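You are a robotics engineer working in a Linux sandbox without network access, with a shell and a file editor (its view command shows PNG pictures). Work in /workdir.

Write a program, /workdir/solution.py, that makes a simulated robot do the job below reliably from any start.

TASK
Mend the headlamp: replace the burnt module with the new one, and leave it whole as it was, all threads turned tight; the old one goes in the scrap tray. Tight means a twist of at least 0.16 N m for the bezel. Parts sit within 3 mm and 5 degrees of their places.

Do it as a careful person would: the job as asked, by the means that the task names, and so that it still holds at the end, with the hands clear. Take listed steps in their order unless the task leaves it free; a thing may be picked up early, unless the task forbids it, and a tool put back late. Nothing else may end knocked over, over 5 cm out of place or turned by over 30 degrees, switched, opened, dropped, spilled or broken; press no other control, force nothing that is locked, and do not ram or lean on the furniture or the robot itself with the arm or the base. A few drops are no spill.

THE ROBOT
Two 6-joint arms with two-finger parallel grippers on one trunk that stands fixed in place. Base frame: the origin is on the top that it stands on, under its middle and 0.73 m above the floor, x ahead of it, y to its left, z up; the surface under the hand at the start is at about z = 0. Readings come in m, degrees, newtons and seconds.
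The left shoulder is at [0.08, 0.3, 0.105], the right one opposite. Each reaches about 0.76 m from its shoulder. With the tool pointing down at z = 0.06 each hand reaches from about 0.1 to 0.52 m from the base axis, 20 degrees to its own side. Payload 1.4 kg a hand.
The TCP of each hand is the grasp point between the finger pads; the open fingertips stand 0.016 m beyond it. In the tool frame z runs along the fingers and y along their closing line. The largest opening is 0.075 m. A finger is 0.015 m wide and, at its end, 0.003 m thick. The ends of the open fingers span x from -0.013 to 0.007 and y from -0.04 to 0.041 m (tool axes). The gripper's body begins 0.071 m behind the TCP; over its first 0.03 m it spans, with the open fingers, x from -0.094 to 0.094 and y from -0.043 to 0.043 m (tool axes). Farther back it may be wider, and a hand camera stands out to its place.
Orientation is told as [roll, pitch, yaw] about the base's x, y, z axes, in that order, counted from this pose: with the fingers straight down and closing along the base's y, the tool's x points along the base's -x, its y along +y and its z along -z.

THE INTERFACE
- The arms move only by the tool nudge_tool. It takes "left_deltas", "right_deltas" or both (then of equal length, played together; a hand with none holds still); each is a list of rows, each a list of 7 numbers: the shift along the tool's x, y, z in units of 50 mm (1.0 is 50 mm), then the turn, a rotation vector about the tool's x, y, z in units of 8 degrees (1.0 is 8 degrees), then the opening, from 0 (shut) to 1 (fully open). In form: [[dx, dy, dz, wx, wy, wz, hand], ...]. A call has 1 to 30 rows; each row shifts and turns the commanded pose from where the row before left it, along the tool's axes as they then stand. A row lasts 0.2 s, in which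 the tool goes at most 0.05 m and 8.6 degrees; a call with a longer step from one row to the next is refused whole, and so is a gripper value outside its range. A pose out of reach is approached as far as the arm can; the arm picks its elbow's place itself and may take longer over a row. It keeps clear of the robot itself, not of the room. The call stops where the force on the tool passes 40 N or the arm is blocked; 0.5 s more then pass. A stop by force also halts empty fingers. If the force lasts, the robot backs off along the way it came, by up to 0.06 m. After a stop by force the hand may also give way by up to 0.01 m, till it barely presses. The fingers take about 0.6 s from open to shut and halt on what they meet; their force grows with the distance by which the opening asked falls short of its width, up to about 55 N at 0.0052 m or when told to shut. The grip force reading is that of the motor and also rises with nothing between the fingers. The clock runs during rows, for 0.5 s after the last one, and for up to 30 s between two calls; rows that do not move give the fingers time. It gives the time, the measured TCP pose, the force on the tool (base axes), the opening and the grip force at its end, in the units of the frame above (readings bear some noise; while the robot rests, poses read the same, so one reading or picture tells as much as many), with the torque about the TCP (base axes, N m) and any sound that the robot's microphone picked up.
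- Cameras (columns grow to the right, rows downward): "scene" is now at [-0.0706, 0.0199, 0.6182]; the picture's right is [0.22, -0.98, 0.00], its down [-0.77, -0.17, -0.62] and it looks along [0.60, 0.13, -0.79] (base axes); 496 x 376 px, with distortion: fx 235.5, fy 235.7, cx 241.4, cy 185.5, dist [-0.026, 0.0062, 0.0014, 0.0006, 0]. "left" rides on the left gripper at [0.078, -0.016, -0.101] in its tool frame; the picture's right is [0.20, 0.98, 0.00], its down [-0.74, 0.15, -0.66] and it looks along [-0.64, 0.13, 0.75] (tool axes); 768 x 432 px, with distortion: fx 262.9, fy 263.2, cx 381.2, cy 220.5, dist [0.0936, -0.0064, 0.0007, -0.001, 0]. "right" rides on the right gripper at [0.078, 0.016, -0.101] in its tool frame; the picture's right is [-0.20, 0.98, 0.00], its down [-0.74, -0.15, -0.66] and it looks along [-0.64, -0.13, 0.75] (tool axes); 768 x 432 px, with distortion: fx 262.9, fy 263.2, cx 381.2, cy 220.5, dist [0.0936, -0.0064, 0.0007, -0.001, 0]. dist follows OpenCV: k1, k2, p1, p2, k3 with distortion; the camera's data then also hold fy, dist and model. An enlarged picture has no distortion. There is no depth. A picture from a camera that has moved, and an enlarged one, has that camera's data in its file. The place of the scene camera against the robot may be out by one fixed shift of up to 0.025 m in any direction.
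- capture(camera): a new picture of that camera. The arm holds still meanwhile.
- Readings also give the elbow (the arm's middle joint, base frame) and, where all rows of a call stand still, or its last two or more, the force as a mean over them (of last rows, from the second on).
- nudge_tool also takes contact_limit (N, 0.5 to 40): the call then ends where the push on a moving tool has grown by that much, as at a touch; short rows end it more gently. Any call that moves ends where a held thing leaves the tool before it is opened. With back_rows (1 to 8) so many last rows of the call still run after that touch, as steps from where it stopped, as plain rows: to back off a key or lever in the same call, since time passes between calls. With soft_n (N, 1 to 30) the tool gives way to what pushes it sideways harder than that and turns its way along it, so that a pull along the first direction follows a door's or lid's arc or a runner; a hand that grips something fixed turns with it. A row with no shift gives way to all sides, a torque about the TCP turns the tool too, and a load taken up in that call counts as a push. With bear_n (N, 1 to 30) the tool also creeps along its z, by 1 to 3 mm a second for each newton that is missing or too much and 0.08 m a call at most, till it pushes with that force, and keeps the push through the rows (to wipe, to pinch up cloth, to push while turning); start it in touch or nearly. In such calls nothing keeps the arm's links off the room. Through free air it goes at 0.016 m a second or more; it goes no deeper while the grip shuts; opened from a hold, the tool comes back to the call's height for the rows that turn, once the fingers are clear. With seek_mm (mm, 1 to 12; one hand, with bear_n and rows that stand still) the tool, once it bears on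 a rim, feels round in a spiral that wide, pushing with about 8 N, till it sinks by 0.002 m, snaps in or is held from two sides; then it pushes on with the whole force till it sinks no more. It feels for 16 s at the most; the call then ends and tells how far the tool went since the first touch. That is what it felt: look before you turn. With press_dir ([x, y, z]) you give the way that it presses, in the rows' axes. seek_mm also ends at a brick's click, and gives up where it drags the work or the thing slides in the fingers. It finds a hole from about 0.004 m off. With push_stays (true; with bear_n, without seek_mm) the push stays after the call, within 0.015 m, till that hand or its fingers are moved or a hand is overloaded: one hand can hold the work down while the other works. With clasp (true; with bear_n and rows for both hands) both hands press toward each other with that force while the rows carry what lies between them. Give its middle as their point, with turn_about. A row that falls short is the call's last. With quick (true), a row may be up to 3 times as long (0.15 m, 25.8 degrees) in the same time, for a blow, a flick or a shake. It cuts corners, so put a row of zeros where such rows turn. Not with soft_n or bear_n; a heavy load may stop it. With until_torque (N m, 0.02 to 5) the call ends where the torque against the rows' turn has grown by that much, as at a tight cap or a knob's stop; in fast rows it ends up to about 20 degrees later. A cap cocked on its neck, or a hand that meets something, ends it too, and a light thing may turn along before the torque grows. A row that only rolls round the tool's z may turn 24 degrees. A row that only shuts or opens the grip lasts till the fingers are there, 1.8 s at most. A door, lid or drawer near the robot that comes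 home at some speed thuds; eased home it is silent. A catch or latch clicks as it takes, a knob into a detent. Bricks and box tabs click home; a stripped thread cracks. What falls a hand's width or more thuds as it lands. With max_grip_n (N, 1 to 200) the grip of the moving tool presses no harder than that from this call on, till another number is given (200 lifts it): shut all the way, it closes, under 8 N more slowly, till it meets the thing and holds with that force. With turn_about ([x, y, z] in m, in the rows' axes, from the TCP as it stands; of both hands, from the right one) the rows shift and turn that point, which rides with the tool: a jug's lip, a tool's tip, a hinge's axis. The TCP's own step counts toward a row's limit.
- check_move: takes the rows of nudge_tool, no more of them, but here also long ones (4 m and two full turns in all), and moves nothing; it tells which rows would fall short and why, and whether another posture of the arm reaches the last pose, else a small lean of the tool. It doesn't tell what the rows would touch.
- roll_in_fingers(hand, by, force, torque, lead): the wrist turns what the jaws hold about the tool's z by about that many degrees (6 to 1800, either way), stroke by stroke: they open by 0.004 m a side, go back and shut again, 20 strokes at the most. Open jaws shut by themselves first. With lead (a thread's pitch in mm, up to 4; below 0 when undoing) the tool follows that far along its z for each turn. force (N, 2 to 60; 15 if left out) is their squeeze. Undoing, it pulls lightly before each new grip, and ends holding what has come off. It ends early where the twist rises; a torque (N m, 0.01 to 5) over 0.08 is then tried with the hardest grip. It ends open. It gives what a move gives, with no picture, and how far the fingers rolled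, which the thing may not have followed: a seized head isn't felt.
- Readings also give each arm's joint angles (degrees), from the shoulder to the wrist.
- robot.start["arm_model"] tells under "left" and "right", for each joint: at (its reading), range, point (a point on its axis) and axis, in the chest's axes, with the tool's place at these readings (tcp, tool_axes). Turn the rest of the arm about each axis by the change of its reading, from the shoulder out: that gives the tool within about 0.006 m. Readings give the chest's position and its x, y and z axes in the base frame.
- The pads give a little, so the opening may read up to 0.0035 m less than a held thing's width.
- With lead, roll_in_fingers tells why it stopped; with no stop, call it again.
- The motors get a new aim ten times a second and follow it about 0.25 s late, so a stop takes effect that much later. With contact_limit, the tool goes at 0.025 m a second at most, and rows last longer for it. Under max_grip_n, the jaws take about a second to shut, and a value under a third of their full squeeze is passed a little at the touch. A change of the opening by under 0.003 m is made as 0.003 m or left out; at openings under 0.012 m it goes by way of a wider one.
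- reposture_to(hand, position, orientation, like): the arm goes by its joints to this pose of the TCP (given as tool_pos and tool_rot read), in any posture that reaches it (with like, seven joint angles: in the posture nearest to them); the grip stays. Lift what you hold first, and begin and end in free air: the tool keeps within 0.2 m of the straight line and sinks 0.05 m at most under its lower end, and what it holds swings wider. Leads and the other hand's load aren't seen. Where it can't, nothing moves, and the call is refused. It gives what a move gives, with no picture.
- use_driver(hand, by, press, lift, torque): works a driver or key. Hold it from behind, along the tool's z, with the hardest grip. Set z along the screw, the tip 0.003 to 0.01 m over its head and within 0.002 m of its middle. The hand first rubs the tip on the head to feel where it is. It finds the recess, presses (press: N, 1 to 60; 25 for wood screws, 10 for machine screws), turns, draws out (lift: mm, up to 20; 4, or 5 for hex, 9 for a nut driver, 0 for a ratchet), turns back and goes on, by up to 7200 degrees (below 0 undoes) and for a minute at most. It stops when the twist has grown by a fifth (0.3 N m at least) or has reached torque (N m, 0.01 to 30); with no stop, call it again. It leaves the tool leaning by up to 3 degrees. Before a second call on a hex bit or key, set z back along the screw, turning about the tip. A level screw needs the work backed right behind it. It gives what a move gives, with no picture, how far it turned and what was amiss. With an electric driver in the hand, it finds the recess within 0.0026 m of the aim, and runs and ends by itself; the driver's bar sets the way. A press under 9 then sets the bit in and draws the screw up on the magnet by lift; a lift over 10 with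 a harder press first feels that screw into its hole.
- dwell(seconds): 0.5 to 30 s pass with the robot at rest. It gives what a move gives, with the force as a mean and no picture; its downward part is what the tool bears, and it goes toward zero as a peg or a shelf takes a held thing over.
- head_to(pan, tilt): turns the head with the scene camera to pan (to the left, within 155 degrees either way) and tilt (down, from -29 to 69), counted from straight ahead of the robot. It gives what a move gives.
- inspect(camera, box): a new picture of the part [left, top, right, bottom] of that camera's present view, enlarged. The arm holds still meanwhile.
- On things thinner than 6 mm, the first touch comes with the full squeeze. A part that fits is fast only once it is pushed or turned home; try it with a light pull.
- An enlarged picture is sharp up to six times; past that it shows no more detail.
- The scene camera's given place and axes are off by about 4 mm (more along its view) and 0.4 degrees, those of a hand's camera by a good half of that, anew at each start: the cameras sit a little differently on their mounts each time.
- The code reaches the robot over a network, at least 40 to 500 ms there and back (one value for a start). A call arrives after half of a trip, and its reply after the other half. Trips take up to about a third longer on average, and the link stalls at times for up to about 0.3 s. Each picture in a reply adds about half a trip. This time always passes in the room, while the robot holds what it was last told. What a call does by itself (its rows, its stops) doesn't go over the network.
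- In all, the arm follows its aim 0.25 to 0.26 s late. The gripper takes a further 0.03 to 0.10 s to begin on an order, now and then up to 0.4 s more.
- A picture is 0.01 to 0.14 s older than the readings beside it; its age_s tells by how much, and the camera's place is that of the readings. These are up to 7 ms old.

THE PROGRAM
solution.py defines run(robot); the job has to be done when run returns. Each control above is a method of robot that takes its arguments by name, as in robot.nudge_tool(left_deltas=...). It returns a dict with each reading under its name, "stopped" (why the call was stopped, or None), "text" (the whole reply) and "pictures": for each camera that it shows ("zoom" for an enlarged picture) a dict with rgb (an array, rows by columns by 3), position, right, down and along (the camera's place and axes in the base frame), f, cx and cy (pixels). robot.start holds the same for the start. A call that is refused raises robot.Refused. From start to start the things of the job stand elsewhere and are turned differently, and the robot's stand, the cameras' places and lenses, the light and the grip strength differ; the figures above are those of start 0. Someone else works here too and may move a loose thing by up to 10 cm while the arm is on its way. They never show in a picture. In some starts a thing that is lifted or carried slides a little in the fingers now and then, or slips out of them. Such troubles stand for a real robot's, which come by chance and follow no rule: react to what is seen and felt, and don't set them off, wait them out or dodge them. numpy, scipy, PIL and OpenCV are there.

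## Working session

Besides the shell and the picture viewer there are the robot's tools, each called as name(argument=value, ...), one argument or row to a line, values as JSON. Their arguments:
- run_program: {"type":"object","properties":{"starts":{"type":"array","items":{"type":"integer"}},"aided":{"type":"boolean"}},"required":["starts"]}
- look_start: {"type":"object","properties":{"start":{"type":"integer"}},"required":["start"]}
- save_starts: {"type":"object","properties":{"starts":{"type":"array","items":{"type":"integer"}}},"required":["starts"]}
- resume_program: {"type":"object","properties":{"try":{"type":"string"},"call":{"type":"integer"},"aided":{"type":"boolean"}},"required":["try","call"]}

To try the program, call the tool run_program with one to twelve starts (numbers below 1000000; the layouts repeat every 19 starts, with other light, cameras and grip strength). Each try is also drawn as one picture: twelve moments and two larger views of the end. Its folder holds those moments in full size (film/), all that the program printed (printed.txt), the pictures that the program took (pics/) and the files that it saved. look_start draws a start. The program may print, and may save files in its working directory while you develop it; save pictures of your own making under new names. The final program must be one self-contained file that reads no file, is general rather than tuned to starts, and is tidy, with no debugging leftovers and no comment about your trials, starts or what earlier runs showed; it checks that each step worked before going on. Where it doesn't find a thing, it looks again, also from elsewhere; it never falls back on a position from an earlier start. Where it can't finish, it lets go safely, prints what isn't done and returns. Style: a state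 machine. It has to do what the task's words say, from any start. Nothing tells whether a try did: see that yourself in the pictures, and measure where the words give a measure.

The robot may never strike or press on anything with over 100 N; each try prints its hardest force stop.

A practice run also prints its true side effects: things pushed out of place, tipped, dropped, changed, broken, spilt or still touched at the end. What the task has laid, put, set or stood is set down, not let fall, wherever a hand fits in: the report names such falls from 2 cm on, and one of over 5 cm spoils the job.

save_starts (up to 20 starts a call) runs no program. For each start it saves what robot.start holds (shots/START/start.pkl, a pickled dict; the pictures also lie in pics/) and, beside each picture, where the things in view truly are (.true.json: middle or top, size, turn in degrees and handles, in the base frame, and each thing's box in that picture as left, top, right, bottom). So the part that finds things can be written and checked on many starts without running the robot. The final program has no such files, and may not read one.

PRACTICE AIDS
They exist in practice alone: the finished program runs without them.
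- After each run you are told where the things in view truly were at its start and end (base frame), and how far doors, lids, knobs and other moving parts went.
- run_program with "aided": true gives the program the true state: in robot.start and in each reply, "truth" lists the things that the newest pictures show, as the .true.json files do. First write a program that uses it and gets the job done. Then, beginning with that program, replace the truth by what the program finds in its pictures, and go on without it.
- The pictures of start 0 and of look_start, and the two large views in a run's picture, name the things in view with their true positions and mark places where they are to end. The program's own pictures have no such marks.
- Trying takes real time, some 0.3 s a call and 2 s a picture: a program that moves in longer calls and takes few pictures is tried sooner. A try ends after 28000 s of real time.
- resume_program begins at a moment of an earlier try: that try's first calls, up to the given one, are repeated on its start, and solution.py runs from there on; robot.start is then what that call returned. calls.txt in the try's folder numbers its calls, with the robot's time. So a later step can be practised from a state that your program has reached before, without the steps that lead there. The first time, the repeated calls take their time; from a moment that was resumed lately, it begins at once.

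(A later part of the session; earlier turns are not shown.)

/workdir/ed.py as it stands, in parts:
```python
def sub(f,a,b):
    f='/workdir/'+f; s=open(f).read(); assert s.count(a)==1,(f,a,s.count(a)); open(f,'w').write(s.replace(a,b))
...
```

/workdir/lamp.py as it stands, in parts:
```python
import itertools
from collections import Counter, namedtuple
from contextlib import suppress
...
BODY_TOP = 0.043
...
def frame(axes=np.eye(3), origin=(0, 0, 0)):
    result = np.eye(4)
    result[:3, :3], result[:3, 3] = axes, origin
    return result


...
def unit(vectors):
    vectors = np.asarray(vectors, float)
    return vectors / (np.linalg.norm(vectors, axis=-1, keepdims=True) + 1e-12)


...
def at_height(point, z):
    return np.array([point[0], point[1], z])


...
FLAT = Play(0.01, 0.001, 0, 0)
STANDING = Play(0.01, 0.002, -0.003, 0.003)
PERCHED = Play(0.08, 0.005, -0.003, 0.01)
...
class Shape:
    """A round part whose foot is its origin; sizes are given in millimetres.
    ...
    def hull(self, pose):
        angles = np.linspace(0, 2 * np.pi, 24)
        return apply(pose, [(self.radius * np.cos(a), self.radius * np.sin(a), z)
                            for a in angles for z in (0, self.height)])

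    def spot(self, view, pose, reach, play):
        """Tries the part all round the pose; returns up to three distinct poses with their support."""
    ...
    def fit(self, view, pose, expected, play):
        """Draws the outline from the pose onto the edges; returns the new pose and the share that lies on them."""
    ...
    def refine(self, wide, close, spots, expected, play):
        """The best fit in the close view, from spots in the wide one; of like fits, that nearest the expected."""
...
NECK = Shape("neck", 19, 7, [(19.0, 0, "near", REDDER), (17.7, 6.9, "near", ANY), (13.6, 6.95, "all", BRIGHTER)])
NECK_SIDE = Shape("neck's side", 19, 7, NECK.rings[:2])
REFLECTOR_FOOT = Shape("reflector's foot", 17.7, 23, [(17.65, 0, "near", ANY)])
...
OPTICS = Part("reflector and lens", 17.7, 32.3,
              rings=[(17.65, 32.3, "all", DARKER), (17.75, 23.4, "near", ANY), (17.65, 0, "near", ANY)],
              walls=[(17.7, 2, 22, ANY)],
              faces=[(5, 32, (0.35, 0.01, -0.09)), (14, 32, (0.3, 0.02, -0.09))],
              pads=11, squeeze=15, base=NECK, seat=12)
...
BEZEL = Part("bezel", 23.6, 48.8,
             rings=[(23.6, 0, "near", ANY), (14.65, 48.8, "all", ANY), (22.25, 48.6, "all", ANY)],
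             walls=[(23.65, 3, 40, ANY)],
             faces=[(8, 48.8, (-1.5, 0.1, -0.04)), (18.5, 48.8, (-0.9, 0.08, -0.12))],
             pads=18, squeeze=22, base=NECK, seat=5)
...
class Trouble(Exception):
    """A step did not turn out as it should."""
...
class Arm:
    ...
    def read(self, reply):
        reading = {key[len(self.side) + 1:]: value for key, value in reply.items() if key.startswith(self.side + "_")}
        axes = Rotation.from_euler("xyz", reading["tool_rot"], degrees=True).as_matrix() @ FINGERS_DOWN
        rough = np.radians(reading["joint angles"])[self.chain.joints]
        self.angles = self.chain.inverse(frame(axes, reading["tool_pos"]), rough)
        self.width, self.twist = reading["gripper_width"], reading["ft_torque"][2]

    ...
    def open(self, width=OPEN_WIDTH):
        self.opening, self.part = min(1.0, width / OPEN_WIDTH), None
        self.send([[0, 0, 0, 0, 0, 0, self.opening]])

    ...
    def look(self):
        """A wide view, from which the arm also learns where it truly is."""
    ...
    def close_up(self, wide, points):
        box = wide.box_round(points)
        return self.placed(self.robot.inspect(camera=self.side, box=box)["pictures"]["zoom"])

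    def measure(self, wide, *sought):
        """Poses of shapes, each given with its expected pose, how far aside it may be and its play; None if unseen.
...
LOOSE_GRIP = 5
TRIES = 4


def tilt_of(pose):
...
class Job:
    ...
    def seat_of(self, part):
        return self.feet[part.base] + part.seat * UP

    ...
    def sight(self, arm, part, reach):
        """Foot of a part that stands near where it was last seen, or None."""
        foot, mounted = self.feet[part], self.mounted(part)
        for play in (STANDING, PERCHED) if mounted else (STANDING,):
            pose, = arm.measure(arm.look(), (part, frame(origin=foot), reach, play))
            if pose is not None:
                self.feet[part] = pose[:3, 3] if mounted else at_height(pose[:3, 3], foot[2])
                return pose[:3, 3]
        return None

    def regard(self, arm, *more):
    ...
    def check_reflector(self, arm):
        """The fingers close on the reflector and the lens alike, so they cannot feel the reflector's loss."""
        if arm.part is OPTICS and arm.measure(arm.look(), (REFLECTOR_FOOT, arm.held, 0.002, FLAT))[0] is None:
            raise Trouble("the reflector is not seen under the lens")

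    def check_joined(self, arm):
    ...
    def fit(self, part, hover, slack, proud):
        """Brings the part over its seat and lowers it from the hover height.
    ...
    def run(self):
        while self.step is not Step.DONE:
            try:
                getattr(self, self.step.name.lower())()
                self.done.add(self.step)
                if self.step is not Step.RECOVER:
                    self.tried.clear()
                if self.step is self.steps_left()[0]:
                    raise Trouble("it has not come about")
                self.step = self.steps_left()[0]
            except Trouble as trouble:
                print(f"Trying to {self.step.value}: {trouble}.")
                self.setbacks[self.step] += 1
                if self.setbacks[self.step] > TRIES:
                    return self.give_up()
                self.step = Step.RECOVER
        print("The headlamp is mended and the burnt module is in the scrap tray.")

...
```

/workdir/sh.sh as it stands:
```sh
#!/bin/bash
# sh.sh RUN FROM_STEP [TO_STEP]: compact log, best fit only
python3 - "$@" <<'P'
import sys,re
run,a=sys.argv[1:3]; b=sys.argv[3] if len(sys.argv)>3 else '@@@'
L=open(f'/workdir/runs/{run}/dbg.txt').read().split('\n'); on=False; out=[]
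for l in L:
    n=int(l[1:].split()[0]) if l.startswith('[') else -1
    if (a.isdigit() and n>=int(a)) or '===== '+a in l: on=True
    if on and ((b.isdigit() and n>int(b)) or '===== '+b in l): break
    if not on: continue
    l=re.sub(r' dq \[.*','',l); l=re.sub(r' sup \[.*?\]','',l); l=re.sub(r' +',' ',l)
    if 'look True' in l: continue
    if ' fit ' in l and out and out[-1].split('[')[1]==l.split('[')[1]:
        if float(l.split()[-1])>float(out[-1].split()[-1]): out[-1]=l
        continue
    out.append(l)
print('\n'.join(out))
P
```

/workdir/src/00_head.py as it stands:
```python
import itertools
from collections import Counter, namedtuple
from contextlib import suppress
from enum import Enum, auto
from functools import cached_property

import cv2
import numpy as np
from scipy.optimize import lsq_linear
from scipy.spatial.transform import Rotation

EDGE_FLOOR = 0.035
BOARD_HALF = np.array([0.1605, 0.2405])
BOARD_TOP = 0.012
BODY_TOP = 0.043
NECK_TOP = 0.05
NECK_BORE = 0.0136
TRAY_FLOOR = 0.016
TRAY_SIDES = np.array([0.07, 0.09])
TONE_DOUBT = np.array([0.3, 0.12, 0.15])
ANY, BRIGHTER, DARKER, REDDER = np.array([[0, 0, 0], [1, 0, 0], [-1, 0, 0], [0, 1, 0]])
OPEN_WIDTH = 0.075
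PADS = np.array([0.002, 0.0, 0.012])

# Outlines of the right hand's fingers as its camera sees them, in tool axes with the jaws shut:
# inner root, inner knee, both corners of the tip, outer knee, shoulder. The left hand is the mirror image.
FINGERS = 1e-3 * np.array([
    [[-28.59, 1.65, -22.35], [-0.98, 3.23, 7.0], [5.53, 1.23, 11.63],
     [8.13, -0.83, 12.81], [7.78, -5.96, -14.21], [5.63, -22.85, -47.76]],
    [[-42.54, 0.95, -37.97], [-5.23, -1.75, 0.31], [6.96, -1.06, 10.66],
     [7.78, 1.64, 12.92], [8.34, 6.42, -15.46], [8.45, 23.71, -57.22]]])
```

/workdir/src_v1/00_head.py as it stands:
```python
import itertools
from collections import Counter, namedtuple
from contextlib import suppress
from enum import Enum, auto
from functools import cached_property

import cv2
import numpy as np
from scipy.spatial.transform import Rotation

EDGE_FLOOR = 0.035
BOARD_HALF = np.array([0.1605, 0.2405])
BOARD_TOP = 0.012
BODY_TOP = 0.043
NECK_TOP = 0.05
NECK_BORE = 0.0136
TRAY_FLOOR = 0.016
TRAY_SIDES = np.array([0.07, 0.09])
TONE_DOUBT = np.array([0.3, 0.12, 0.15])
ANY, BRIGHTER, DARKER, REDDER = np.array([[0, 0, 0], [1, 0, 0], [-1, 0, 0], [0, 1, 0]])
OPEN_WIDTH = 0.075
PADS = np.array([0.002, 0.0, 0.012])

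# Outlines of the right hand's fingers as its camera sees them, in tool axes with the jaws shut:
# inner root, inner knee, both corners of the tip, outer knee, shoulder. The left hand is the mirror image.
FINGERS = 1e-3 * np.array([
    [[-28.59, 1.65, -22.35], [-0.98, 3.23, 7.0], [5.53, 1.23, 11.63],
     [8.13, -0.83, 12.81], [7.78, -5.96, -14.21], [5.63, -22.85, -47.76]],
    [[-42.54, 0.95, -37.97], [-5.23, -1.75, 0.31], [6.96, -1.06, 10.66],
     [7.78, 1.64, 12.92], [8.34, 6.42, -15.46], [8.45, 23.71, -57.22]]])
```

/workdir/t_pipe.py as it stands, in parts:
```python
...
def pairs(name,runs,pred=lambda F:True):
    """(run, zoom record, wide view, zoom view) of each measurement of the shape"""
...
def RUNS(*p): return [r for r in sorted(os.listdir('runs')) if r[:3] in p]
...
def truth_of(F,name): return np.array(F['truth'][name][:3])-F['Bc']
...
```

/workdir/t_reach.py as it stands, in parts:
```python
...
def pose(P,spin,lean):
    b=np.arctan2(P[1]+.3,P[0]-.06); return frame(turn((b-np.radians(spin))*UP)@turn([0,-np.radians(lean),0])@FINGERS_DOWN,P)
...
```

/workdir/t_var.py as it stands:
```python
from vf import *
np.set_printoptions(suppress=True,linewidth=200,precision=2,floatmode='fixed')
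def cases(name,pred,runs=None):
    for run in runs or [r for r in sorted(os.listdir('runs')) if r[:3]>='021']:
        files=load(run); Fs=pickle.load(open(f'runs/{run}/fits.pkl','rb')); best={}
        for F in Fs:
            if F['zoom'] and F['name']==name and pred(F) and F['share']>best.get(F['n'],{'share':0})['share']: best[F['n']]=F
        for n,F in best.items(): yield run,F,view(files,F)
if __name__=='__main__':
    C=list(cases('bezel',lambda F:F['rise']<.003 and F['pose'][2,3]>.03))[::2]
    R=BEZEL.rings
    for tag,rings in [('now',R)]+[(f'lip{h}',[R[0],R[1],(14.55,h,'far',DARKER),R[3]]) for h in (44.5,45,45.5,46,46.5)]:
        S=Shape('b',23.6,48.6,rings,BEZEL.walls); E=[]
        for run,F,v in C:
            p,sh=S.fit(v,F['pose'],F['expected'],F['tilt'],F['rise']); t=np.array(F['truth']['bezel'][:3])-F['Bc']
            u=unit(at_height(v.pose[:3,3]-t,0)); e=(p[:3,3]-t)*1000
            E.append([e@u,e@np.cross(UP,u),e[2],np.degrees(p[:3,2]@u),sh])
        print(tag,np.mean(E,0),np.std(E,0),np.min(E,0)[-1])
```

View /workdir/pics/m.png

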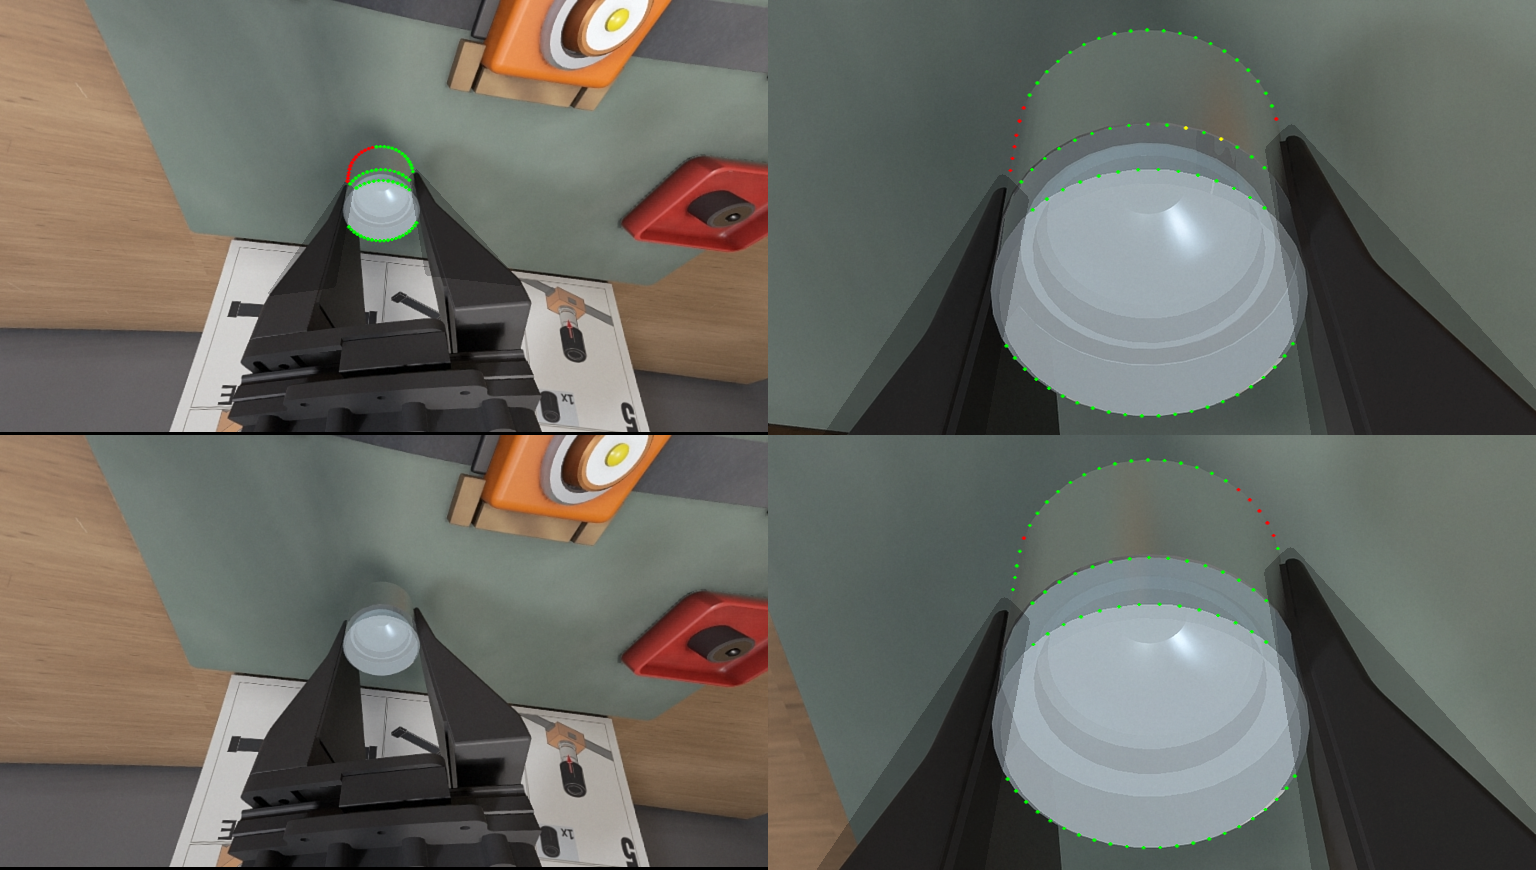

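```bash
cd /workdir && cat > t_ft.py <<'E'
from t_pipe import *
R=RUNS('022','024','028','029','030','031','032')
rows=[]
for run,F,w,z in pairs('reflector and lens',R,lambda F:F['tilt']>.05):
    T=F['truth']
    if 'lens' not in T or 'reflector' not in T: continue
    if F['pose'][2,3]<.03: continue
    sh=REFLECTOR_FOOT.fit(z,F['pose'],F['pose'],FLAT)
    d=np.linalg.norm(np.array(T['reflector'][:3])-F['Bc']-F['pose'][:3,3])
    rows.append((round(float(sh[1]),2),run[:3]+run[9:],F['n'],round(float(F['share']),2),round(d*1000),round(np.linalg.norm(sh[0][:3,3]-F['pose'][:3,3])*1000,1)))
rows.sort()
print(len(rows)); print(*rows[:40],sep='\n')
E
timeout 560 python3 t_ft.py
```

```text
Traceback (most recent call last):
  File "/workdir/t_ft.py", line 4, in <module>
    for run,F,w,z in pairs('reflector and lens',R,lambda F:F['tilt']>.05):
                     ~~~~~^^^^^^^^^^^^^^^^^^^^^^^^^^^^^^^^^^^^^^^^^^^^^^^
  File "/workdir/t_pipe.py", line 11, in pairs
    if m and pred(Fz): yield run,Fz,view(files,wide[m]),view(files,Fz)
                                    ~~~~^^^^^^^^^^^^^^^
  File "/workdir/vf.py", line 12, in view
    v=View(pic(files[F['n']])); v.pose=F['cam']; v.hidden=np.resize(np.unpackbits(F["hidden"]),v.hidden.size).reshape(v.hidden.shape).copy(); return v
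               ~~~~~^^^^^^^^
KeyError: 197
```

```bash
cd /workdir && sed -i "s/'029','030','031','032'/'029','032'/" t_ft.py && timeout 560 python3 t_ft.py
```

```text
272
(0.15, '029213', 346, 0.23, 180, np.float64(0.4))
(0.17, '032226', 270, 0.58, 65, np.float64(0.3))
(0.18, '029213', 320, 0.19, 176, np.float64(0.1))
(0.19, '032226', 324, 0.62, 62, np.float64(0.4))
(0.2, '029213', 245, 0.73, 172, np.float64(0.1))
(0.21, '029213', 210, 0.23, 55, np.float64(0.0))
(0.21, '029213', 220, 0.38, 163, np.float64(0.0))
(0.23, '029213', 294, 0.27, 174, np.float64(0.3))
(0.26, '029213', 217, 0.36, 158, np.float64(0.1))
(0.26, '029213', 226, 0.38, 176, np.float64(0.1))
(0.26, '029213', 232, 0.36, 176, np.float64(0.3))
(0.26, '029213', 235, 0.38, 176, np.float64(0.2))
(0.27, '029213', 248, 0.69, 173, np.float64(0.3))
(0.28, '029213', 223, 0.36, 174, np.float64(0.8))
(0.3, '029213', 270, 0.76, 172, np.float64(0.3))
(0.33, '029213', 279, 0.79, 174, np.float64(0.1))
(0.38, '02218', 133, 0.7, 14, np.float64(0.7))
(0.41, '029213', 229, 0.35, 171, np.float64(0.1))
(0.41, '029213', 242, 0.7, 173, np.float64(0.7))
(0.49, '029215', 235, 0.4, 8, np.float64(0.4))
(0.5, '029215', 228, 0.51, 6, np.float64(0.1))
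(0.55, '029215', 264, 0.51, 6, np.float64(0.4))
(0.57, '029215', 241, 0.36, 5, np.float64(0.2))
(0.57, '029215', 248, 0.49, 6, np.float64(0.4))
(0.57, '029215', 254, 0.43, 7, np.float64(0.3))
(0.59, '029215', 222, 0.43, 8, np.float64(0.2))
(0.59, '029215', 245, 0.46, 8, np.float64(0.1))
(0.59, '029215', 258, 0.44, 8, np.float64(0.4))
(0.59, '029215', 269, 0.42, 7, np.float64(0.3))
(0.6, '029215', 238, 0.43, 7, np.float64(0.4))
(0.63, '029215', 215, 0.54, 8, np.float64(0.2))
(0.64, '029215', 231, 0.42, 7, np.float64(0.1))
(0.67, '029215', 261, 0.4, 10, np.float64(0.2))
(0.7, '029215', 225, 0.47, 7, np.float64(0.2))
(0.71, '029215', 251, 0.42, 7, np.float64(0.5))
(0.71, '032226', 244, 0.74, 1, np.float64(0.1))
(0.75, '029210', 200, 0.72, 2, np.float64(0.3))
(0.75, '032222', 213, 0.86, 2, np.float64(0.4))
(0.78, '029213', 282, 0.72, 169, np.float64(0.6))
(0.78, '032218', 235, 0.93, 1, np.float64(0.1))
```

```bash
cd /workdir && cat > t_bn.py <<'E'
from t_pipe import *
R=RUNS('024','029','032')
V={'old':OLD_MODULE,
 'A':Shape("a",19,18,[(19.0,0,"near",REDDER),(17.7,6.9,"near",ANY),(13.6,6.95,"near",BRIGHTER),(12.1,16.35,"all",ANY),(9.65,17.4,"all",ANY)],[(12.1,9,15,ANY)]),
 'B':Shape("b",19,18,[(19.0,0,"near",REDDER),(17.7,6.9,"near",ANY),(13.6,6.95,"near",BRIGHTER),(12.1,16.35,"far",ANY),(9.65,17.4,"near",ANY)],[(12.1,9,15,ANY)])}
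G={}
for run,F,w,z in pairs('burnt module',R,lambda F:F['tilt']<.05 and F['expected'][2,3]>.04):
    t=truth_of(F,'burnt module'); ex=frame(origin=at_height(F['expected'][:3,3],BODY_TOP)); far=np.linalg.norm(z.pose[:3,3]-t)>.16
    for tag,S in V.items():
        p,sh=S.refine(w,z,S.spot(w,ex,.018 if far else .008,STANDING),ex,STANDING)
        if p is None: p=ex
        u=unit(at_height(z.pose[:3,3]-t,0)); e=(p[:3,3]-t)*1000
        G.setdefault((far,tag),[]).append([e@u,e@np.cross(UP,u),e[2],sh*100])
        if tag!='old' and (sh<.7 or np.abs(e).max()>3): print(run,F['n'],tag,e.round(1),round(sh,2))
np.set_printoptions(precision=1,suppress=True)
for k,E in sorted(G.items()): print(k,len(E),np.mean(E,0),np.std(E,0),np.min(E,0),np.max(E,0))
E
timeout 570 python3 t_bn.py
```

```text
029_start207 159 A [-1.60  0.60  2.20] 0.51
029_start207 159 B [-1.10  0.20  0.90] 0.64
029_start207 164 A [-0.20  0.90  0.70] 0.69
029_start207 164 B [-1.00  0.80  0.80] 0.68
029_start207 167 A [-0.20  0.70  0.50] 0.69
029_start207 167 B [-1.00  0.70  0.80] 0.67
029_start208 161 B [0.20 0.60 0.70] 0.63
029_start208 166 B [-0.10  0.80  1.10] 0.62
029_start209 151 A [-1.10  0.00  2.60] 0.52
029_start209 151 B [ 0.20 -1.60 -0.40] 0.7
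029_start209 156 A [ 0.40 -1.50  0.30] 0.62
029_start210 138 B [-1.50  0.40  1.80] 0.7
029_start210 143 B [-0.50  0.60 -0.40] 0.65
029_start210 146 B [-0.40  0.40 -0.00] 0.66
029_start211 157 A [-0.40 -0.20  0.50] 0.68
029_start211 162 A [-0.10  0.20  0.70] 0.7
029_start213 140 A [ 0.20 -0.60  1.20] 0.62
029_start214 160 A [-0.10  0.10  0.30] 0.67
029_start214 165 A [0.20 0.40 0.60] 0.67
029_start216 155 A [0.10 0.60 1.00] 0.66
029_start216 155 B [-0.10  0.60  1.30] 0.69
029_start217 152 A [0.60 0.50 0.50] 0.7
029_start217 152 B [-0.30  0.60  1.10] 0.69
029_start217 157 A [1.20 1.20 0.10] 0.63
029_start218 147 A [-0.30 -0.60  0.20] 0.66
029_start218 147 B [-0.10  0.30  0.60] 0.69
029_start218 152 A [-1.10  1.40  2.40] 0.63
029_start218 152 B [0.20 0.20 0.30] 0.67
029_start218 155 A [-0.20  0.10  0.90] 0.64
029_start218 155 B [0.10 0.60 0.70] 0.67
029_start218 158 A [-0.10 -0.20  0.50] 0.64
029_start218 158 B [0.10 0.60 0.50] 0.66
032_start218 147 A [-1.80 -0.00  2.70] 0.51
032_start218 147 B [-0.80 -1.30  0.40] 0.68
032_start218 154 A [-0.40 -1.50  0.90] 0.58
032_start218 154 B [-0.40 -1.30 -0.30] 0.69
032_start220 149 A [-0.00 -0.40  0.30] 0.67
032_start220 149 B [-0.10  0.60  0.50] 0.63
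032_start220 154 A [ 0.50 -0.10  0.30] 0.66
032_start220 157 A [0.20 0.20 0.70] 0.65
032_start221 159 A [-0.30  0.60  0.90] 0.63
032_start221 159 B [-0.30  0.40  0.50] 0.69
032_start221 164 A [-0.40  0.90  1.10] 0.63
032_start222 140 A [ 0.30 -0.20  0.30] 0.68
032_start222 145 A [0.30 0.00 0.50] 0.68
032_start223 151 A [0.60 0.30 0.00] 0.67
032_start223 156 B [0.00 0.50 0.70] 0.68
032_start224 145 A [-1.00  1.20  1.90] 0.69
032_start224 150 A [-1.00  1.50  1.90] 0.7
032_start225 145 A [-0.10 -0.10 -0.30] 0.68
032_start225 150 A [ 0.00 -0.30 -0.50] 0.68
032_start225 153 A [-0.20  0.30 -0.20] 0.65
032_start225 156 A [-0.20  0.10 -0.20] 0.65
032_start225 180 A [-0.20  0.00 -1.10] 0.66
032_start225 187 A [ 0.30 -0.90 -0.50] 0.68
032_start225 197 A [-0.40 -0.20 -0.80] 0.67
032_start225 217 A [-0.20 -0.70 -1.00] 0.64
032_start226 161 A [0.20 0.60 0.50] 0.68
032_start226 161 B [0.00 1.40 0.60] 0.62
032_start226 166 B [0.00 2.10 0.80] 0.62
032_start226 169 B [-0.00  2.20  1.10] 0.64
032_start226 172 B [-0.00  2.00  1.00] 0.64
032_start228 145 A [-0.60 -1.10  0.20] 0.55
032_start228 145 B [-0.60 -1.10  0.30] 0.66
032_start228 150 A [-1.10 -0.30  0.30] 0.56
032_start228 153 A [-1.20 -0.30 -0.10] 0.59
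032_start228 156 A [-1.30  0.30  0.40] 0.53
(np.False_, 'A') 50 [-0.0 -0.0  0.2 72.2] [ 0.7  0.7  0.8 11.5] [-1.7 -1.2 -1.5 51.7] [ 1.8  1.2  2.6 98.4]
(np.False_, 'B') 50 [ 0.0 -0.2 -0.1 76.0] [0.7 0.8 0.7 9.0] [-1.7 -1.7 -1.4 62.2] [ 1.4  1.1  1.2 97.8]
(np.False_, 'old') 50 [-0.5  0.0  0.1 93.3] [0.7 0.7 0.4 5.2] [-2.4 -1.3 -0.9 80.5] [  0.7   1.5   0.6 100.0]
(np.True_, 'A') 27 [-0.1  0.1  0.2 70.6] [ 0.8  0.6  1.0 11.5] [-2.1 -0.9 -1.6 50.6] [ 1.6  1.5  2.7 98.1]
(np.True_, 'B') 27 [-0.1 -0.1  0.2 74.8] [ 0.8  0.6  0.8 10.3] [-2.1 -1.1 -1.8 62.5] [ 1.4  1.4  1.8 96.8]
(np.True_, 'old') 27 [-0.0  0.1  0.1 91.3] [ 2.4  0.6  0.6 13.8] [-1.9 -0.9 -0.8 29.2] [11.7  1.5  2.2 99.4]
```

```bash
cd /workdir && cat > t_bn.py <<'E'
from t_pipe import *
R=RUNS('024','029','032')
V={'S':NECK_SIDE,
 'N':Shape("a",19,7,[(19.0,0,"near",REDDER),(17.7,6.9,"near",ANY),(13.6,6.95,"near",BRIGHTER)])}
G={}
for run,F,w,z in pairs('burnt module',R,lambda F:F['tilt']<.05 and F['expected'][2,3]>.04):
    t=truth_of(F,'burnt module'); ex=frame(origin=at_height(F['expected'][:3,3],BODY_TOP)); far=np.linalg.norm(z.pose[:3,3]-t)>.16
    for tag,S in V.items():
        p,sh=S.refine(w,z,S.spot(w,ex,.018 if far else .008,STANDING),ex,STANDING)
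        if p is None: p=ex
        ex2=frame(origin=at_height(p[:3,3],BODY_TOP)); M=OLD_MODULE
        p2,sh2=M.refine(w,z,M.spot(w,ex2,.002,STANDING),ex2,STANDING)
        p3,sh3=M.fit(z,p,p,STANDING)
        for tg,(p,sh) in {tag:(p,sh),tag+'+spot':(ex if p2 is None else p2,sh2),tag+'+fit':(p3,sh3)}.items():
            u=unit(at_height(z.pose[:3,3]-t,0)); e=(p[:3,3]-t)*1000
            G.setdefault((bool(far),tg),[]).append([e@u,e@np.cross(UP,u),e[2],sh*100])
            if (sh<.7 or np.abs(e).max()>3): print(run,F['n'],tg,e.round(1),round(sh,2))
np.set_printoptions(precision=1,suppress=True)
for k,E in sorted(G.items()): print(k,len(E),np.mean(E,0),np.std(E,0),np.min(E,0),np.max(E,0))
E
timeout 570 python3 t_bn.py | tail -50
```

```text
032_start218 147 S+spot [ 1.70 -1.60  0.20] 0.29
032_start218 154 N+fit [-1.10 -0.30  0.80] 0.34
032_start225 150 S+fit [-1.00  0.80  0.60] 0.44
032_start225 150 N+fit [-1.00  0.80  0.50] 0.49
032_start225 153 N+fit [-0.60  0.60  0.40] 0.5
032_start225 156 N+fit [-0.10 -0.30 -0.20] 0.6
032_start225 187 S+fit [-1.20  0.80  0.40] 0.44
032_start225 187 N+fit [-1.20  0.70  0.10] 0.36
032_start225 190 S+fit [-0.60  0.40 -0.20] 0.53
032_start225 190 N+fit [-0.70  0.40 -0.40] 0.52
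032_start225 204 N+fit [-0.70 -0.40 -0.60] 0.55
032_start225 207 S+fit [-1.30  0.30 -0.30] 0.45
032_start225 207 N+fit [-1.10  0.00 -0.70] 0.44
032_start225 210 S+fit [-0.60 -0.30 -0.70] 0.59
032_start225 210 N+fit [-1.30  0.40 -0.20] 0.45
032_start225 217 N+fit [-0.50 -0.50 -0.60] 0.47
032_start225 224 S+fit [-1.50  0.50  0.10] 0.62
032_start225 224 N+fit [-1.50  0.40 -0.00] 0.61
032_start228 150 N+fit [-1.10 -0.70  0.20] 0.31
(False, 'N') 50 [-0.1 -0.2 -0.3 99.2] [0.6 0.8 0.6 1.0] [-1.4 -1.7 -1.5 96.1] [  1.1   1.1   0.5 100.0]
(False, 'N+fit') 50 [-0.1 -0.0  0.2 84.5] [ 0.7  0.7  0.4 20.7] [-2.5 -1.3 -0.7 31.1] [  1.3   1.5   0.8 100.0]
(False, 'N+spot') 50 [-0.5  0.0  0.1 93.3] [0.7 0.7 0.4 5.1] [-2.4 -1.3 -0.9 80.5] [  0.7   1.5   0.6 100.0]
(False, 'S') 50 [-0.0 -0.2 -0.2 99.2] [0.6 0.8 0.5 1.3] [-1.4 -1.7 -1.3 95.3] [  1.1   1.1   0.5 100.0]
(False, 'S+fit') 50 [-0.3  0.0  0.2 89.2] [ 0.8  0.7  0.4 14.8] [-2.5 -1.3 -0.7 44.1] [  1.4   1.5   0.6 100.0]
(False, 'S+spot') 50 [-0.5  0.0  0.1 93.4] [0.7 0.7 0.4 5.1] [-2.4 -1.3 -0.9 80.5] [  0.7   1.5   0.6 100.0]
(True, 'N') 27 [-0.2 -0.1 -0.2 98.9] [0.7 0.7 0.4 1.2] [-1.5 -1.1 -1.1 97.0] [  0.7   1.4   0.4 100.0]
(True, 'N+fit') 27 [-0.5  0.1  0.0 93.5] [0.7 0.6 0.4 9.8] [-2.2 -0.9 -0.8 46.5] [ 0.9  1.6  0.5 99.4]
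(True, 'N+spot') 27 [-0.6  0.1  0.0 94.4] [0.7 0.6 0.4 4.2] [-2.2 -0.9 -0.8 85.1] [ 0.9  1.6  0.5 99.4]
(True, 'S') 27 [-0.2 -0.1 -0.2 99.4] [0.6 0.7 0.4 1.3] [-1.5 -1.1 -1.1 95.5] [  0.8   1.4   0.2 100.0]
(True, 'S+fit') 27 [-0.6  0.1 -0.0 95.1] [0.7 0.6 0.4 3.5] [-2.2 -0.9 -0.9 85.1] [ 0.9  1.6  0.5 99.4]
(True, 'S+spot') 27 [-0.6  0.1  0.0 92.4] [ 0.7  0.6  0.4 12.9] [-2.2 -0.9 -0.8 29.2] [ 0.9  1.5  0.5 99.4]
```

```bash
cd /workdir && ./sh.sh 032_start226 FIT_OPTICS 345 | grep -v "shake\|nospot" | sed -e 's/ err .* w / w /' | cut -c1-120
```

```text
[231 336s] ===== FIT_OPTICS
[231 336s] PLAN reflector and lens right lean 10 0
[232 339s] move r foot [ 393.2 -119.8 66.6] tilt 0.3 spin 0 w 0.0407
[233 340s] open r foot [ 393.1 -120.0 66.6] tilt 0.2 spin 0 w 0.0638 0.1
[235 340s] fit reflector and lens [ 393.8 -119.1 11.3] tilt [0.1 0.1] share 0.94
[236 342s] move r foot [ 393.2 -119.3 67.6] tilt 0.3 spin 0 w 0.0638
[237 344s] move r foot [ 392.3 -117.9 13.1] tilt 0.2 spin 0 w 0.0638
[240 346s] fit reflector and lens [ 393.9 -118.9 12.2] tilt [-0.2 -0.1] share 0.86
[241 350s] close r foot [ 393.1 -119.3 11.7] tilt 0.3 spin 0 w 0.0337 11.7
[242 352s] TRUTH reflector [ 394.0 -119.0 74.0] tilt 0 yaw -106.0
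[242 352s] TRUTH lens [ 394.0 -119.0 91.0] tilt 0 yaw -106.0
[242 352s] move r foot [ 393.2 -119.0 73.9] tilt 0.2 spin 0 w 0.0337
[244 352s] fit reflector and lens [ 394.6 -118.7 73.9] tilt [-0.3 -0.1] share 0.74
[245 352s] !!!! TROUBLE the reflector is not seen under the lens
[245 352s] ===== RECOVER
[246 354s] TRUTH reflector [ 393.0 -119.0 101.0] tilt 0 yaw -106.0
[246 354s] TRUTH lens [ 394.0 -119.0 118.0] tilt 0 yaw -106.0
[246 354s] move r foot [ 394.6 -119.7 75.2] tilt 0.1 spin 0 w 0.0337
[247 356s] TRUTH reflector [ 240.0 -162.0 102.0] tilt 1 yaw -95.0
[247 356s] TRUTH lens [ 240.0 -162.0 119.0] tilt 1 yaw -95.0
[247 356s] move r foot [ 241.2 -161.2 76.7] tilt 0.6 spin 0 w 0.0337
[248 358s] TRUTH reflector [ 240.0 -163.0 43.0] tilt 0 yaw -95.0
[248 358s] TRUTH lens [ 240.0 -163.0 60.0] tilt 0 yaw -95.0
[248 358s] move r foot [ 240.2 -162.1 16.4] tilt 0.1 spin 0 w 0.0337
[249 359s] TRUTH reflector [ 239.0 -163.0 12.0] tilt 0 yaw -94.0
[249 359s] TRUTH lens [ 240.0 -163.0 58.0] tilt 0 yaw -95.0
[249 359s] close r foot [ 240.3 -162.5 41.1] tilt 0.4 spin 0 w 0.0339 5.9
[250 362s] TRUTH reflector [ 237.0 -160.0 10.0] tilt 13 yaw -94.0
[250 362s] TRUTH lens [ 238.0 -158.0 43.0] tilt 2 yaw -94.0
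[250 362s] move r foot [ 238.2 -157.6 25.5] tilt 1.5 spin 0 w 0.0342
[251 364s] TRUTH reflector [ 236.0 -162.0 12.0] tilt 0 yaw -96.0
[251 364s] TRUTH lens [ 235.0 -162.0 29.0] tilt 0 yaw -90.0
[251 364s] open r foot [ 236.9 -157.9 27.0] tilt 1.7 spin 0 w 0.051 0.0
[252 366s] move r foot [ 237.9 -157.5 70.0] tilt 0.4 spin 0 w 0.051
[254 366s] fit reflector and lens [ 235.5 -161.9 11.2] tilt [-0.4 0.2] share 0.73
[254 366s] ===== FIT_OPTICS
[254 366s] PLAN reflector and lens right lean 10 0
[255 368s] move r foot [ 236.8 -160.3 70.7] tilt 0.7 spin 0 w 0.051
[256 369s] open r foot [ 236.1 -160.9 69.6] tilt 0.7 spin 0 w 0.063 0.0
[258 369s] fit reflector and lens [ 235.7 -161.9 10.8] tilt [-0.5 -0.0] share 0.74
[259 370s] move r foot [ 235.0 -161.3 69.8] tilt 0.2 spin 0 w 0.063
[260 373s] move r foot [ 236.0 -160.9 11.1] tilt 0.2 spin 0 w 0.063
[263 375s] fit reflector and lens [ 235.4 -162.2 11.7] tilt [-0.6 -0.1] share 0.72
[266 379s] fit reflector and lens [ 235.5 -162.1 11.6] tilt [-0.7 -0.1] share 0.72
[267 382s] TRUTH reflector [ 237.0 -163.0 12.0] tilt 0 yaw -95.0
[267 382s] TRUTH lens [ 236.0 -163.0 29.0] tilt 0 yaw -90.0
[267 382s] close r foot [ 236.9 -162.4 11.7] tilt 0.2 spin 0 w 0.0337 13.9
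[268 385s] TRUTH reflector [ 231.0 -161.0 12.0] tilt 0 yaw -90.0
[268 385s] TRUTH lens [ 236.0 -163.0 93.0] tilt 0 yaw -90.0
[268 385s] move r foot [ 237.4 -163.6 75.8] tilt 0.1 spin 0 w 0.0336
[270 385s] fit reflector and lens [ 234.7 -163.6 76.5] tilt [ 0.3 -0.2] share 0.58
[270 385s] !!!! TROUBLE the reflector and lens has shifted in the fingers
[270 385s] ===== RECOVER
[271 386s] TRUTH lens [ 237.0 -163.0 117.0] tilt 0 yaw -90.0
[271 386s] move r foot [ 236.8 -162.0 74.5] tilt 0.2 spin 0 w 0.0336
[272 389s] TRUTH lens [395.0 -81.0 113.0] tilt 0 yaw -96.0
[272 389s] move r foot [395.4 -80.3 72.3] tilt 0.1 spin 0 w 0.0336
[273 390s] TRUTH lens [396.0 -81.0 60.0] tilt 1 yaw -96.0
[273 390s] move r foot [396.2 -79.8 18.6] tilt 0.1 spin 0 w 0.0336
[274 392s] TRUTH lens [396.0 -81.0 59.0] tilt 1 yaw -96.0
[274 392s] close r foot [396.1 -79.7 43.4] tilt 0.2 spin 0 w 0.0337 6.3
[275 395s] TRUTH lens [396.0 -81.0 26.0] tilt 1 yaw -96.0
[275 395s] move r foot [395.8 -80.0 9.6] tilt 0.3 spin 0 w 0.0337
[276 396s] TRUTH lens [396.0 -81.0 12.0] tilt 0 yaw -96.0
[276 396s] open r foot [395.4 -80.0 8.8] tilt 0.2 spin 0 w 0.0518 0.0
[277 397s] move r foot [396.8 -79.5 68.8] tilt 0.1 spin 0 w 0.0518
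[280 397s] fit reflector [391.2 -83.3 13.2] tilt [-0.1 -0.1] share 0.26
[282 397s] fit lens [395.8 -81.0 10.8] tilt [-0.0 -0.0] share 0.99
[282 397s] !!!! TROUBLE the lens has come off the reflector
[282 397s] ===== RECOVER
[282 397s] ===== JOIN_OPTICS
[282 397s] PLAN reflector right lean 0 0
[283 402s] TRUTH bezel [256.0 -57.0 12.0] tilt 0 yaw 27.0
[283 402s] move r foot [ 238.3 -162.0 67.8] tilt 0.4 spin 0 w 0.0518
[284 403s] open r foot [ 237.0 -162.7 67.6] tilt 0.1 spin 0 w 0.0638 0.0
[286 403s] fit reflector [ 231.0 -160.2 10.7] tilt [ 0.1 -0.1] share 0.99
[286 403s] PLAN lens right lean 0 60
[287 407s] move r foot [395.3 -80.6 68.5] tilt 0.4 spin 60 w 0.0638
[288 408s] open r foot [395.5 -80.6 68.4] tilt 0.4 spin 60 w 0.0638 0.0
[290 408s] fit lens [395.7 -81.8 10.8] tilt [-0.2 -0.0] share 0.98
[291 409s] move r foot [395.3 -80.8 73.3] tilt 0.5 spin 60 w 0.0638
[292 412s] move r foot [393.7 -81.3 13.2] tilt 0.2 spin 60 w 0.0638
[295 414s] fit lens [394.6 -80.9 11.8] tilt [-0.2 -0.0] share 0.99
[296 418s] TRUTH lens [395.0 -82.0 12.0] tilt 0 yaw -97.0
[296 418s] close r foot [394.0 -81.5 11.4] tilt 0.4 spin 60 w 0.0339 12.9
[297 420s] TRUTH lens [397.0 -81.0 75.0] tilt 0 yaw -97.0
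[297 420s] move r foot [394.6 -80.9 74.8] tilt 0.1 spin 60 w 0.0339
[299 420s] fit lens [395.6 -80.8 76.1] tilt [-0.6 -0.3] share 1.00
[300 424s] TRUTH lens [ 231.0 -160.0 77.0] tilt 0 yaw -29.0
[300 424s] move r foot [ 230.4 -159.0 76.3] tilt 0.3 spin 0 w 0.0339
[301 426s] TRUTH lens [ 231.0 -160.0 45.0] tilt 0 yaw -29.0
[301 426s] move r foot [ 230.3 -159.0 43.8] tilt 0.2 spin 0 w 0.0339
[302 428s] TRUTH lens [ 232.0 -160.0 44.0] tilt 0 yaw -28.0
[304 428s] fit lens [ 231.6 -159.7 43.4] tilt [0.2 0.1] share 0.96
[304 428s] fit reflector [ 230.8 -160.2 11.9] tilt [-0.1 -0.1] share 1.00
[305 431s] TRUTH lens [ 231.0 -161.0 29.0] tilt 0 yaw -29.0
[305 431s] move r foot [ 230.6 -159.2 28.4] tilt 0.2 spin 0 w 0.0339
[307 431s] fit lens [ 230.6 -160.6 28.5] tilt [0.3 0.3] share 1.00
[308 432s] open r foot [ 230.3 -160.7 27.8] tilt 0.7 spin 0 w 0.051 0.0
[309 434s] move r foot [ 230.9 -161.3 68.6] tilt 0.2 spin 0 w 0.051
[311 434s] fit lens [ 230.5 -160.6 28.2] tilt [0.3 0.1] share 1.00
[311 434s] ===== FIT_OPTICS
[311 434s] PLAN reflector and lens right lean 10 0
[312 436s] move r foot [ 231.0 -160.3 69.7] tilt 0.3 spin 0 w 0.051
[313 437s] open r foot [ 230.9 -160.3 70.1] tilt 0.4 spin 0 w 0.0629 0.0
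[315 437s] fit reflector and lens [ 231.2 -160.1 11.1] tilt [-0.2 -0.4] share 0.91
[316 438s] move r foot [ 229.9 -160.5 69.4] tilt 0.3 spin 0 w 0.0629
[317 441s] move r foot [ 228.9 -161.0 12.0] tilt 0.4 spin 0 w 0.0629
[320 444s] fit reflector and lens [ 231.1 -160.2 11.7] tilt [-0.5 -0.6] share 0.82
[321 447s] close r foot [ 231.4 -159.8 12.6] tilt 0.2 spin 0 w 0.0339 13.7
[322 449s] TRUTH reflector [ 231.0 -162.0 12.0] tilt 0 yaw -92.0
[322 449s] TRUTH lens [ 231.0 -161.0 90.0] tilt 0 yaw -29.0
[322 449s] move r foot [ 231.4 -159.8 74.2] tilt 0.3 spin 0 w 0.0337
[324 449s] fit reflector and lens [ 230.5 -160.4 73.8] tilt [-0.0 -0.6] share 0.62
[325 449s] !!!! TROUBLE the reflector is not seen under the lens
[325 449s] ===== RECOVER
[326 451s] TRUTH lens [ 232.0 -160.0 115.0] tilt 0 yaw -29.0
[326 451s] move r foot [ 231.2 -159.8 73.4] tilt 0.3 spin 0 w 0.0337
[327 454s] TRUTH lens [396.0 -79.0 117.0] tilt 2 yaw -39.0
[327 454s] move r foot [396.3 -79.1 76.6] tilt 0.2 spin 0 w 0.0335
[328 455s] TRUTH lens [395.0 -80.0 53.0] tilt 2 yaw -39.0
[328 455s] move r foot [394.8 -79.4 12.7] tilt 0.5 spin 0 w 0.0335
[329 456s] TRUTH lens [394.0 -80.0 52.0] tilt 2 yaw -39.0
[329 456s] close r foot [394.4 -79.9 37.1] tilt 0.6 spin 0 w 0.0337 6.4
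[330 460s] TRUTH lens [395.0 -80.0 24.0] tilt 2 yaw -39.0
[330 460s] move r foot [394.6 -79.5 7.8] tilt 0.2 spin 0 w 0.0337
[331 461s] TRUTH lens [391.0 -73.0 12.0] tilt 0 yaw -38.0
[331 461s] open r foot [394.2 -79.4 6.7] tilt 0.1 spin 0 w 0.0518 0.1
[332 462s] move r foot [394.6 -78.9 67.7] tilt 0.2 spin 0 w 0.0518
[335 462s] fit reflector [385.9 -75.1 13.4] tilt [-0.0 -0.0] share 0.27
[337 462s] fit lens [390.5 -72.6 10.9] tilt [-0.0 0.0] share 0.99
[337 462s] !!!! TROUBLE the lens has come off the reflector
[337 462s] ===== RECOVER
[337 462s] ===== JOIN_OPTICS
[337 462s] PLAN reflector right lean 0 0
[338 467s] move r foot [ 232.6 -160.6 67.6] tilt 0.3 spin 0 w 0.0518
[339 468s] open r foot [ 232.2 -160.9 67.5] tilt 0.2 spin 0 w 0.0638 0.1
[341 468s] fit reflector [ 231.1 -161.2 10.8] tilt [ 0.1 -0.0] share 1.00
[341 468s] PLAN lens right lean 0 60
[342 471s] move r foot [389.8 -72.5 67.7] tilt 0.2 spin 60 w 0.0638
[343 472s] open r foot [390.4 -72.0 67.7] tilt 0.2 spin 60 w 0.0638 0.1
[345 472s] fit lens [390.2 -73.5 11.0] tilt [-0.1 -0.0] share 0.96
```

```bash
cd /workdir && cat ed.py build.py && python3 - <<'E'
from ed import *
sub('60_job','''        """Foot of a part that stands near where it was last seen, or None."""
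        foot, mounted = self.feet[part], self.mounted(part)
        for play in (STANDING, PERCHED) if mounted else (STANDING,):
            pose, = arm.measure(arm.look(), (part, frame(origin=foot), reach, play))
            if pose is not None:
                self.feet[part] = pose[:3, 3] if mounted else at_height(pose[:3, 3], foot[2])
                return pose[:3, 3]
        return None
''','''        """Foot of a part that stands near where it was last seen, or None. A bare neck shows where to look."""
        foot, mounted = self.feet[part], self.mounted(part)
        guesses = [(foot, reach, STANDING), (foot, reach, PERCHED)][:1 + mounted]
        if mounted and part.base is NECK and part is not BEZEL:
            neck, = arm.measure(arm.look(), (NECK_SIDE, frame(origin=self.lamp), max(reach, 0.008), STANDING))
            if neck is not None:
                self.feet[NECK] = at_height(neck[:3, 3], BODY_TOP)
                guesses[0] = (self.seat_of(part), 0.002, STANDING)
        for guess, reach, play in guesses:
            pose, = arm.measure(arm.look(), (part, frame(origin=guess), reach, play))
            if pose is not None:
                self.feet[part] = pose[:3, 3] if mounted else at_height(pose[:3, 3], foot[2])
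                return pose[:3, 3]
        return None
''')
sub('60_job','''        if arm.part is OPTICS and arm.measure(arm.look(), (REFLECTOR_FOOT, arm.held, 0.002, FLAT))[0] is None:
            raise Trouble("the reflector is not seen under the lens")
''','''        if arm.part is OPTICS:
            close = arm.close_up(arm.look(), OPTICS.hull(arm.held))
            if REFLECTOR_FOOT.fit(close, arm.held, arm.held, FLAT)[1] < 0.55:
                raise Trouble("the reflector is not seen under the lens")
''')
E
```

```text
def sub(f,a,b):
    f='/workdir/'+f; s=open(f).read(); assert s.count(a)==1,(f,a,s.count(a)); open(f,'w').write(s.replace(a,b))
def between(f,a,b,new):
    """replace from the start of a up to (not including) b"""
    f='/workdir/'+f; s=open(f).read(); assert s.count(a)==1,(f,a,s.count(a)); i=s.index(a); j=s.index(b,i+1) if b else len(s); open(f,'w').write(s[:i]+new+s[j:])
import glob
open('/workdir/lamp.py','w').write(''.join(open(f).read() for f in sorted(glob.glob('/workdir/src/*.py'))).rstrip()+'\n')Traceback (most recent call last):
  File "<stdin>", line 2, in <module>
  File "/workdir/ed.py", line 2, in sub
    f='/workdir/'+f; s=open(f).read(); assert s.count(a)==1,(f,a,s.count(a)); open(f,'w').write(s.replace(a,b))
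                       ~~~~^^^
FileNotFoundError: [Errno 2] No such file or directory: '/workdir/60_job'
```

```bash
cd /workdir && python3 - <<'E'
from ed import *
J='src/60_job.py'
sub(J,'''        """Foot of a part that stands near where it was last seen, or None."""
        foot, mounted = self.feet[part], self.mounted(part)
        for play in (STANDING, PERCHED) if mounted else (STANDING,):
            pose, = arm.measure(arm.look(), (part, frame(origin=foot), reach, play))
''','''        """Foot of a part that stands near where it was last seen, or None. A bare neck shows where to look."""
        foot, mounted = self.feet[part], self.mounted(part)
        guesses = [(foot, reach, STANDING), (foot, reach, PERCHED)][:1 + mounted]
        if mounted and part.base is NECK and part is not BEZEL:
            neck, = arm.measure(arm.look(), (NECK_SIDE, frame(origin=self.lamp), max(reach, 0.008), STANDING))
            if neck is not None:
                self.feet[NECK] = at_height(neck[:3, 3], BODY_TOP)
                guesses[0] = (self.seat_of(part), 0.002, STANDING)
        for guess, reach, play in guesses:
            pose, = arm.measure(arm.look(), (part, frame(origin=guess), reach, play))
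''')
sub(J,'''        if arm.part is OPTICS and arm.measure(arm.look(), (REFLECTOR_FOOT, arm.held, 0.002, FLAT))[0] is None:
            raise Trouble("the reflector is not seen under the lens")
''','''        if arm.part is OPTICS:
            close = arm.close_up(arm.look(), OPTICS.hull(arm.held))
            if REFLECTOR_FOOT.fit(close, arm.held, arm.held, FLAT)[1] < 0.55:
                raise Trouble("the reflector is not seen under the lens")
''')
sub(J,"TRIES = 4\n","TRIES = 4\nSETBACKS = 8\n")
sub(J,"if self.setbacks[self.step] > TRIES:","if self.setbacks[self.step] > SETBACKS:")
sub('src/00_head.py','import itertools\n','''"""Mends a headlamp: the burnt module comes out and goes in the scrap tray, the new one goes in.

The bezel is unscrewed and stood aside, then the reflector with its lens; the modules are changed; all goes back
in the reverse order and the bezel is screwed up to its stop. A state machine (Job) takes these steps, checks each
by sight or by the grip, and after a mishap frees the hands and goes on from what it then sees.

All places are in a world frame at the middle of the green board, on the bench's top. The board's rim shows each
camera where it truly is, and the round parts are measured by drawing their outlines onto the edges in a picture.
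Lengths are in metres unless said otherwise.
"""
import itertools
''')
E
python3 build.py && cp lamp.py solution.py && python3 -c "import ast;ast.parse(open('solution.py').read())" && awk 'length>120' lamp.py
```

```text
(no output)
```

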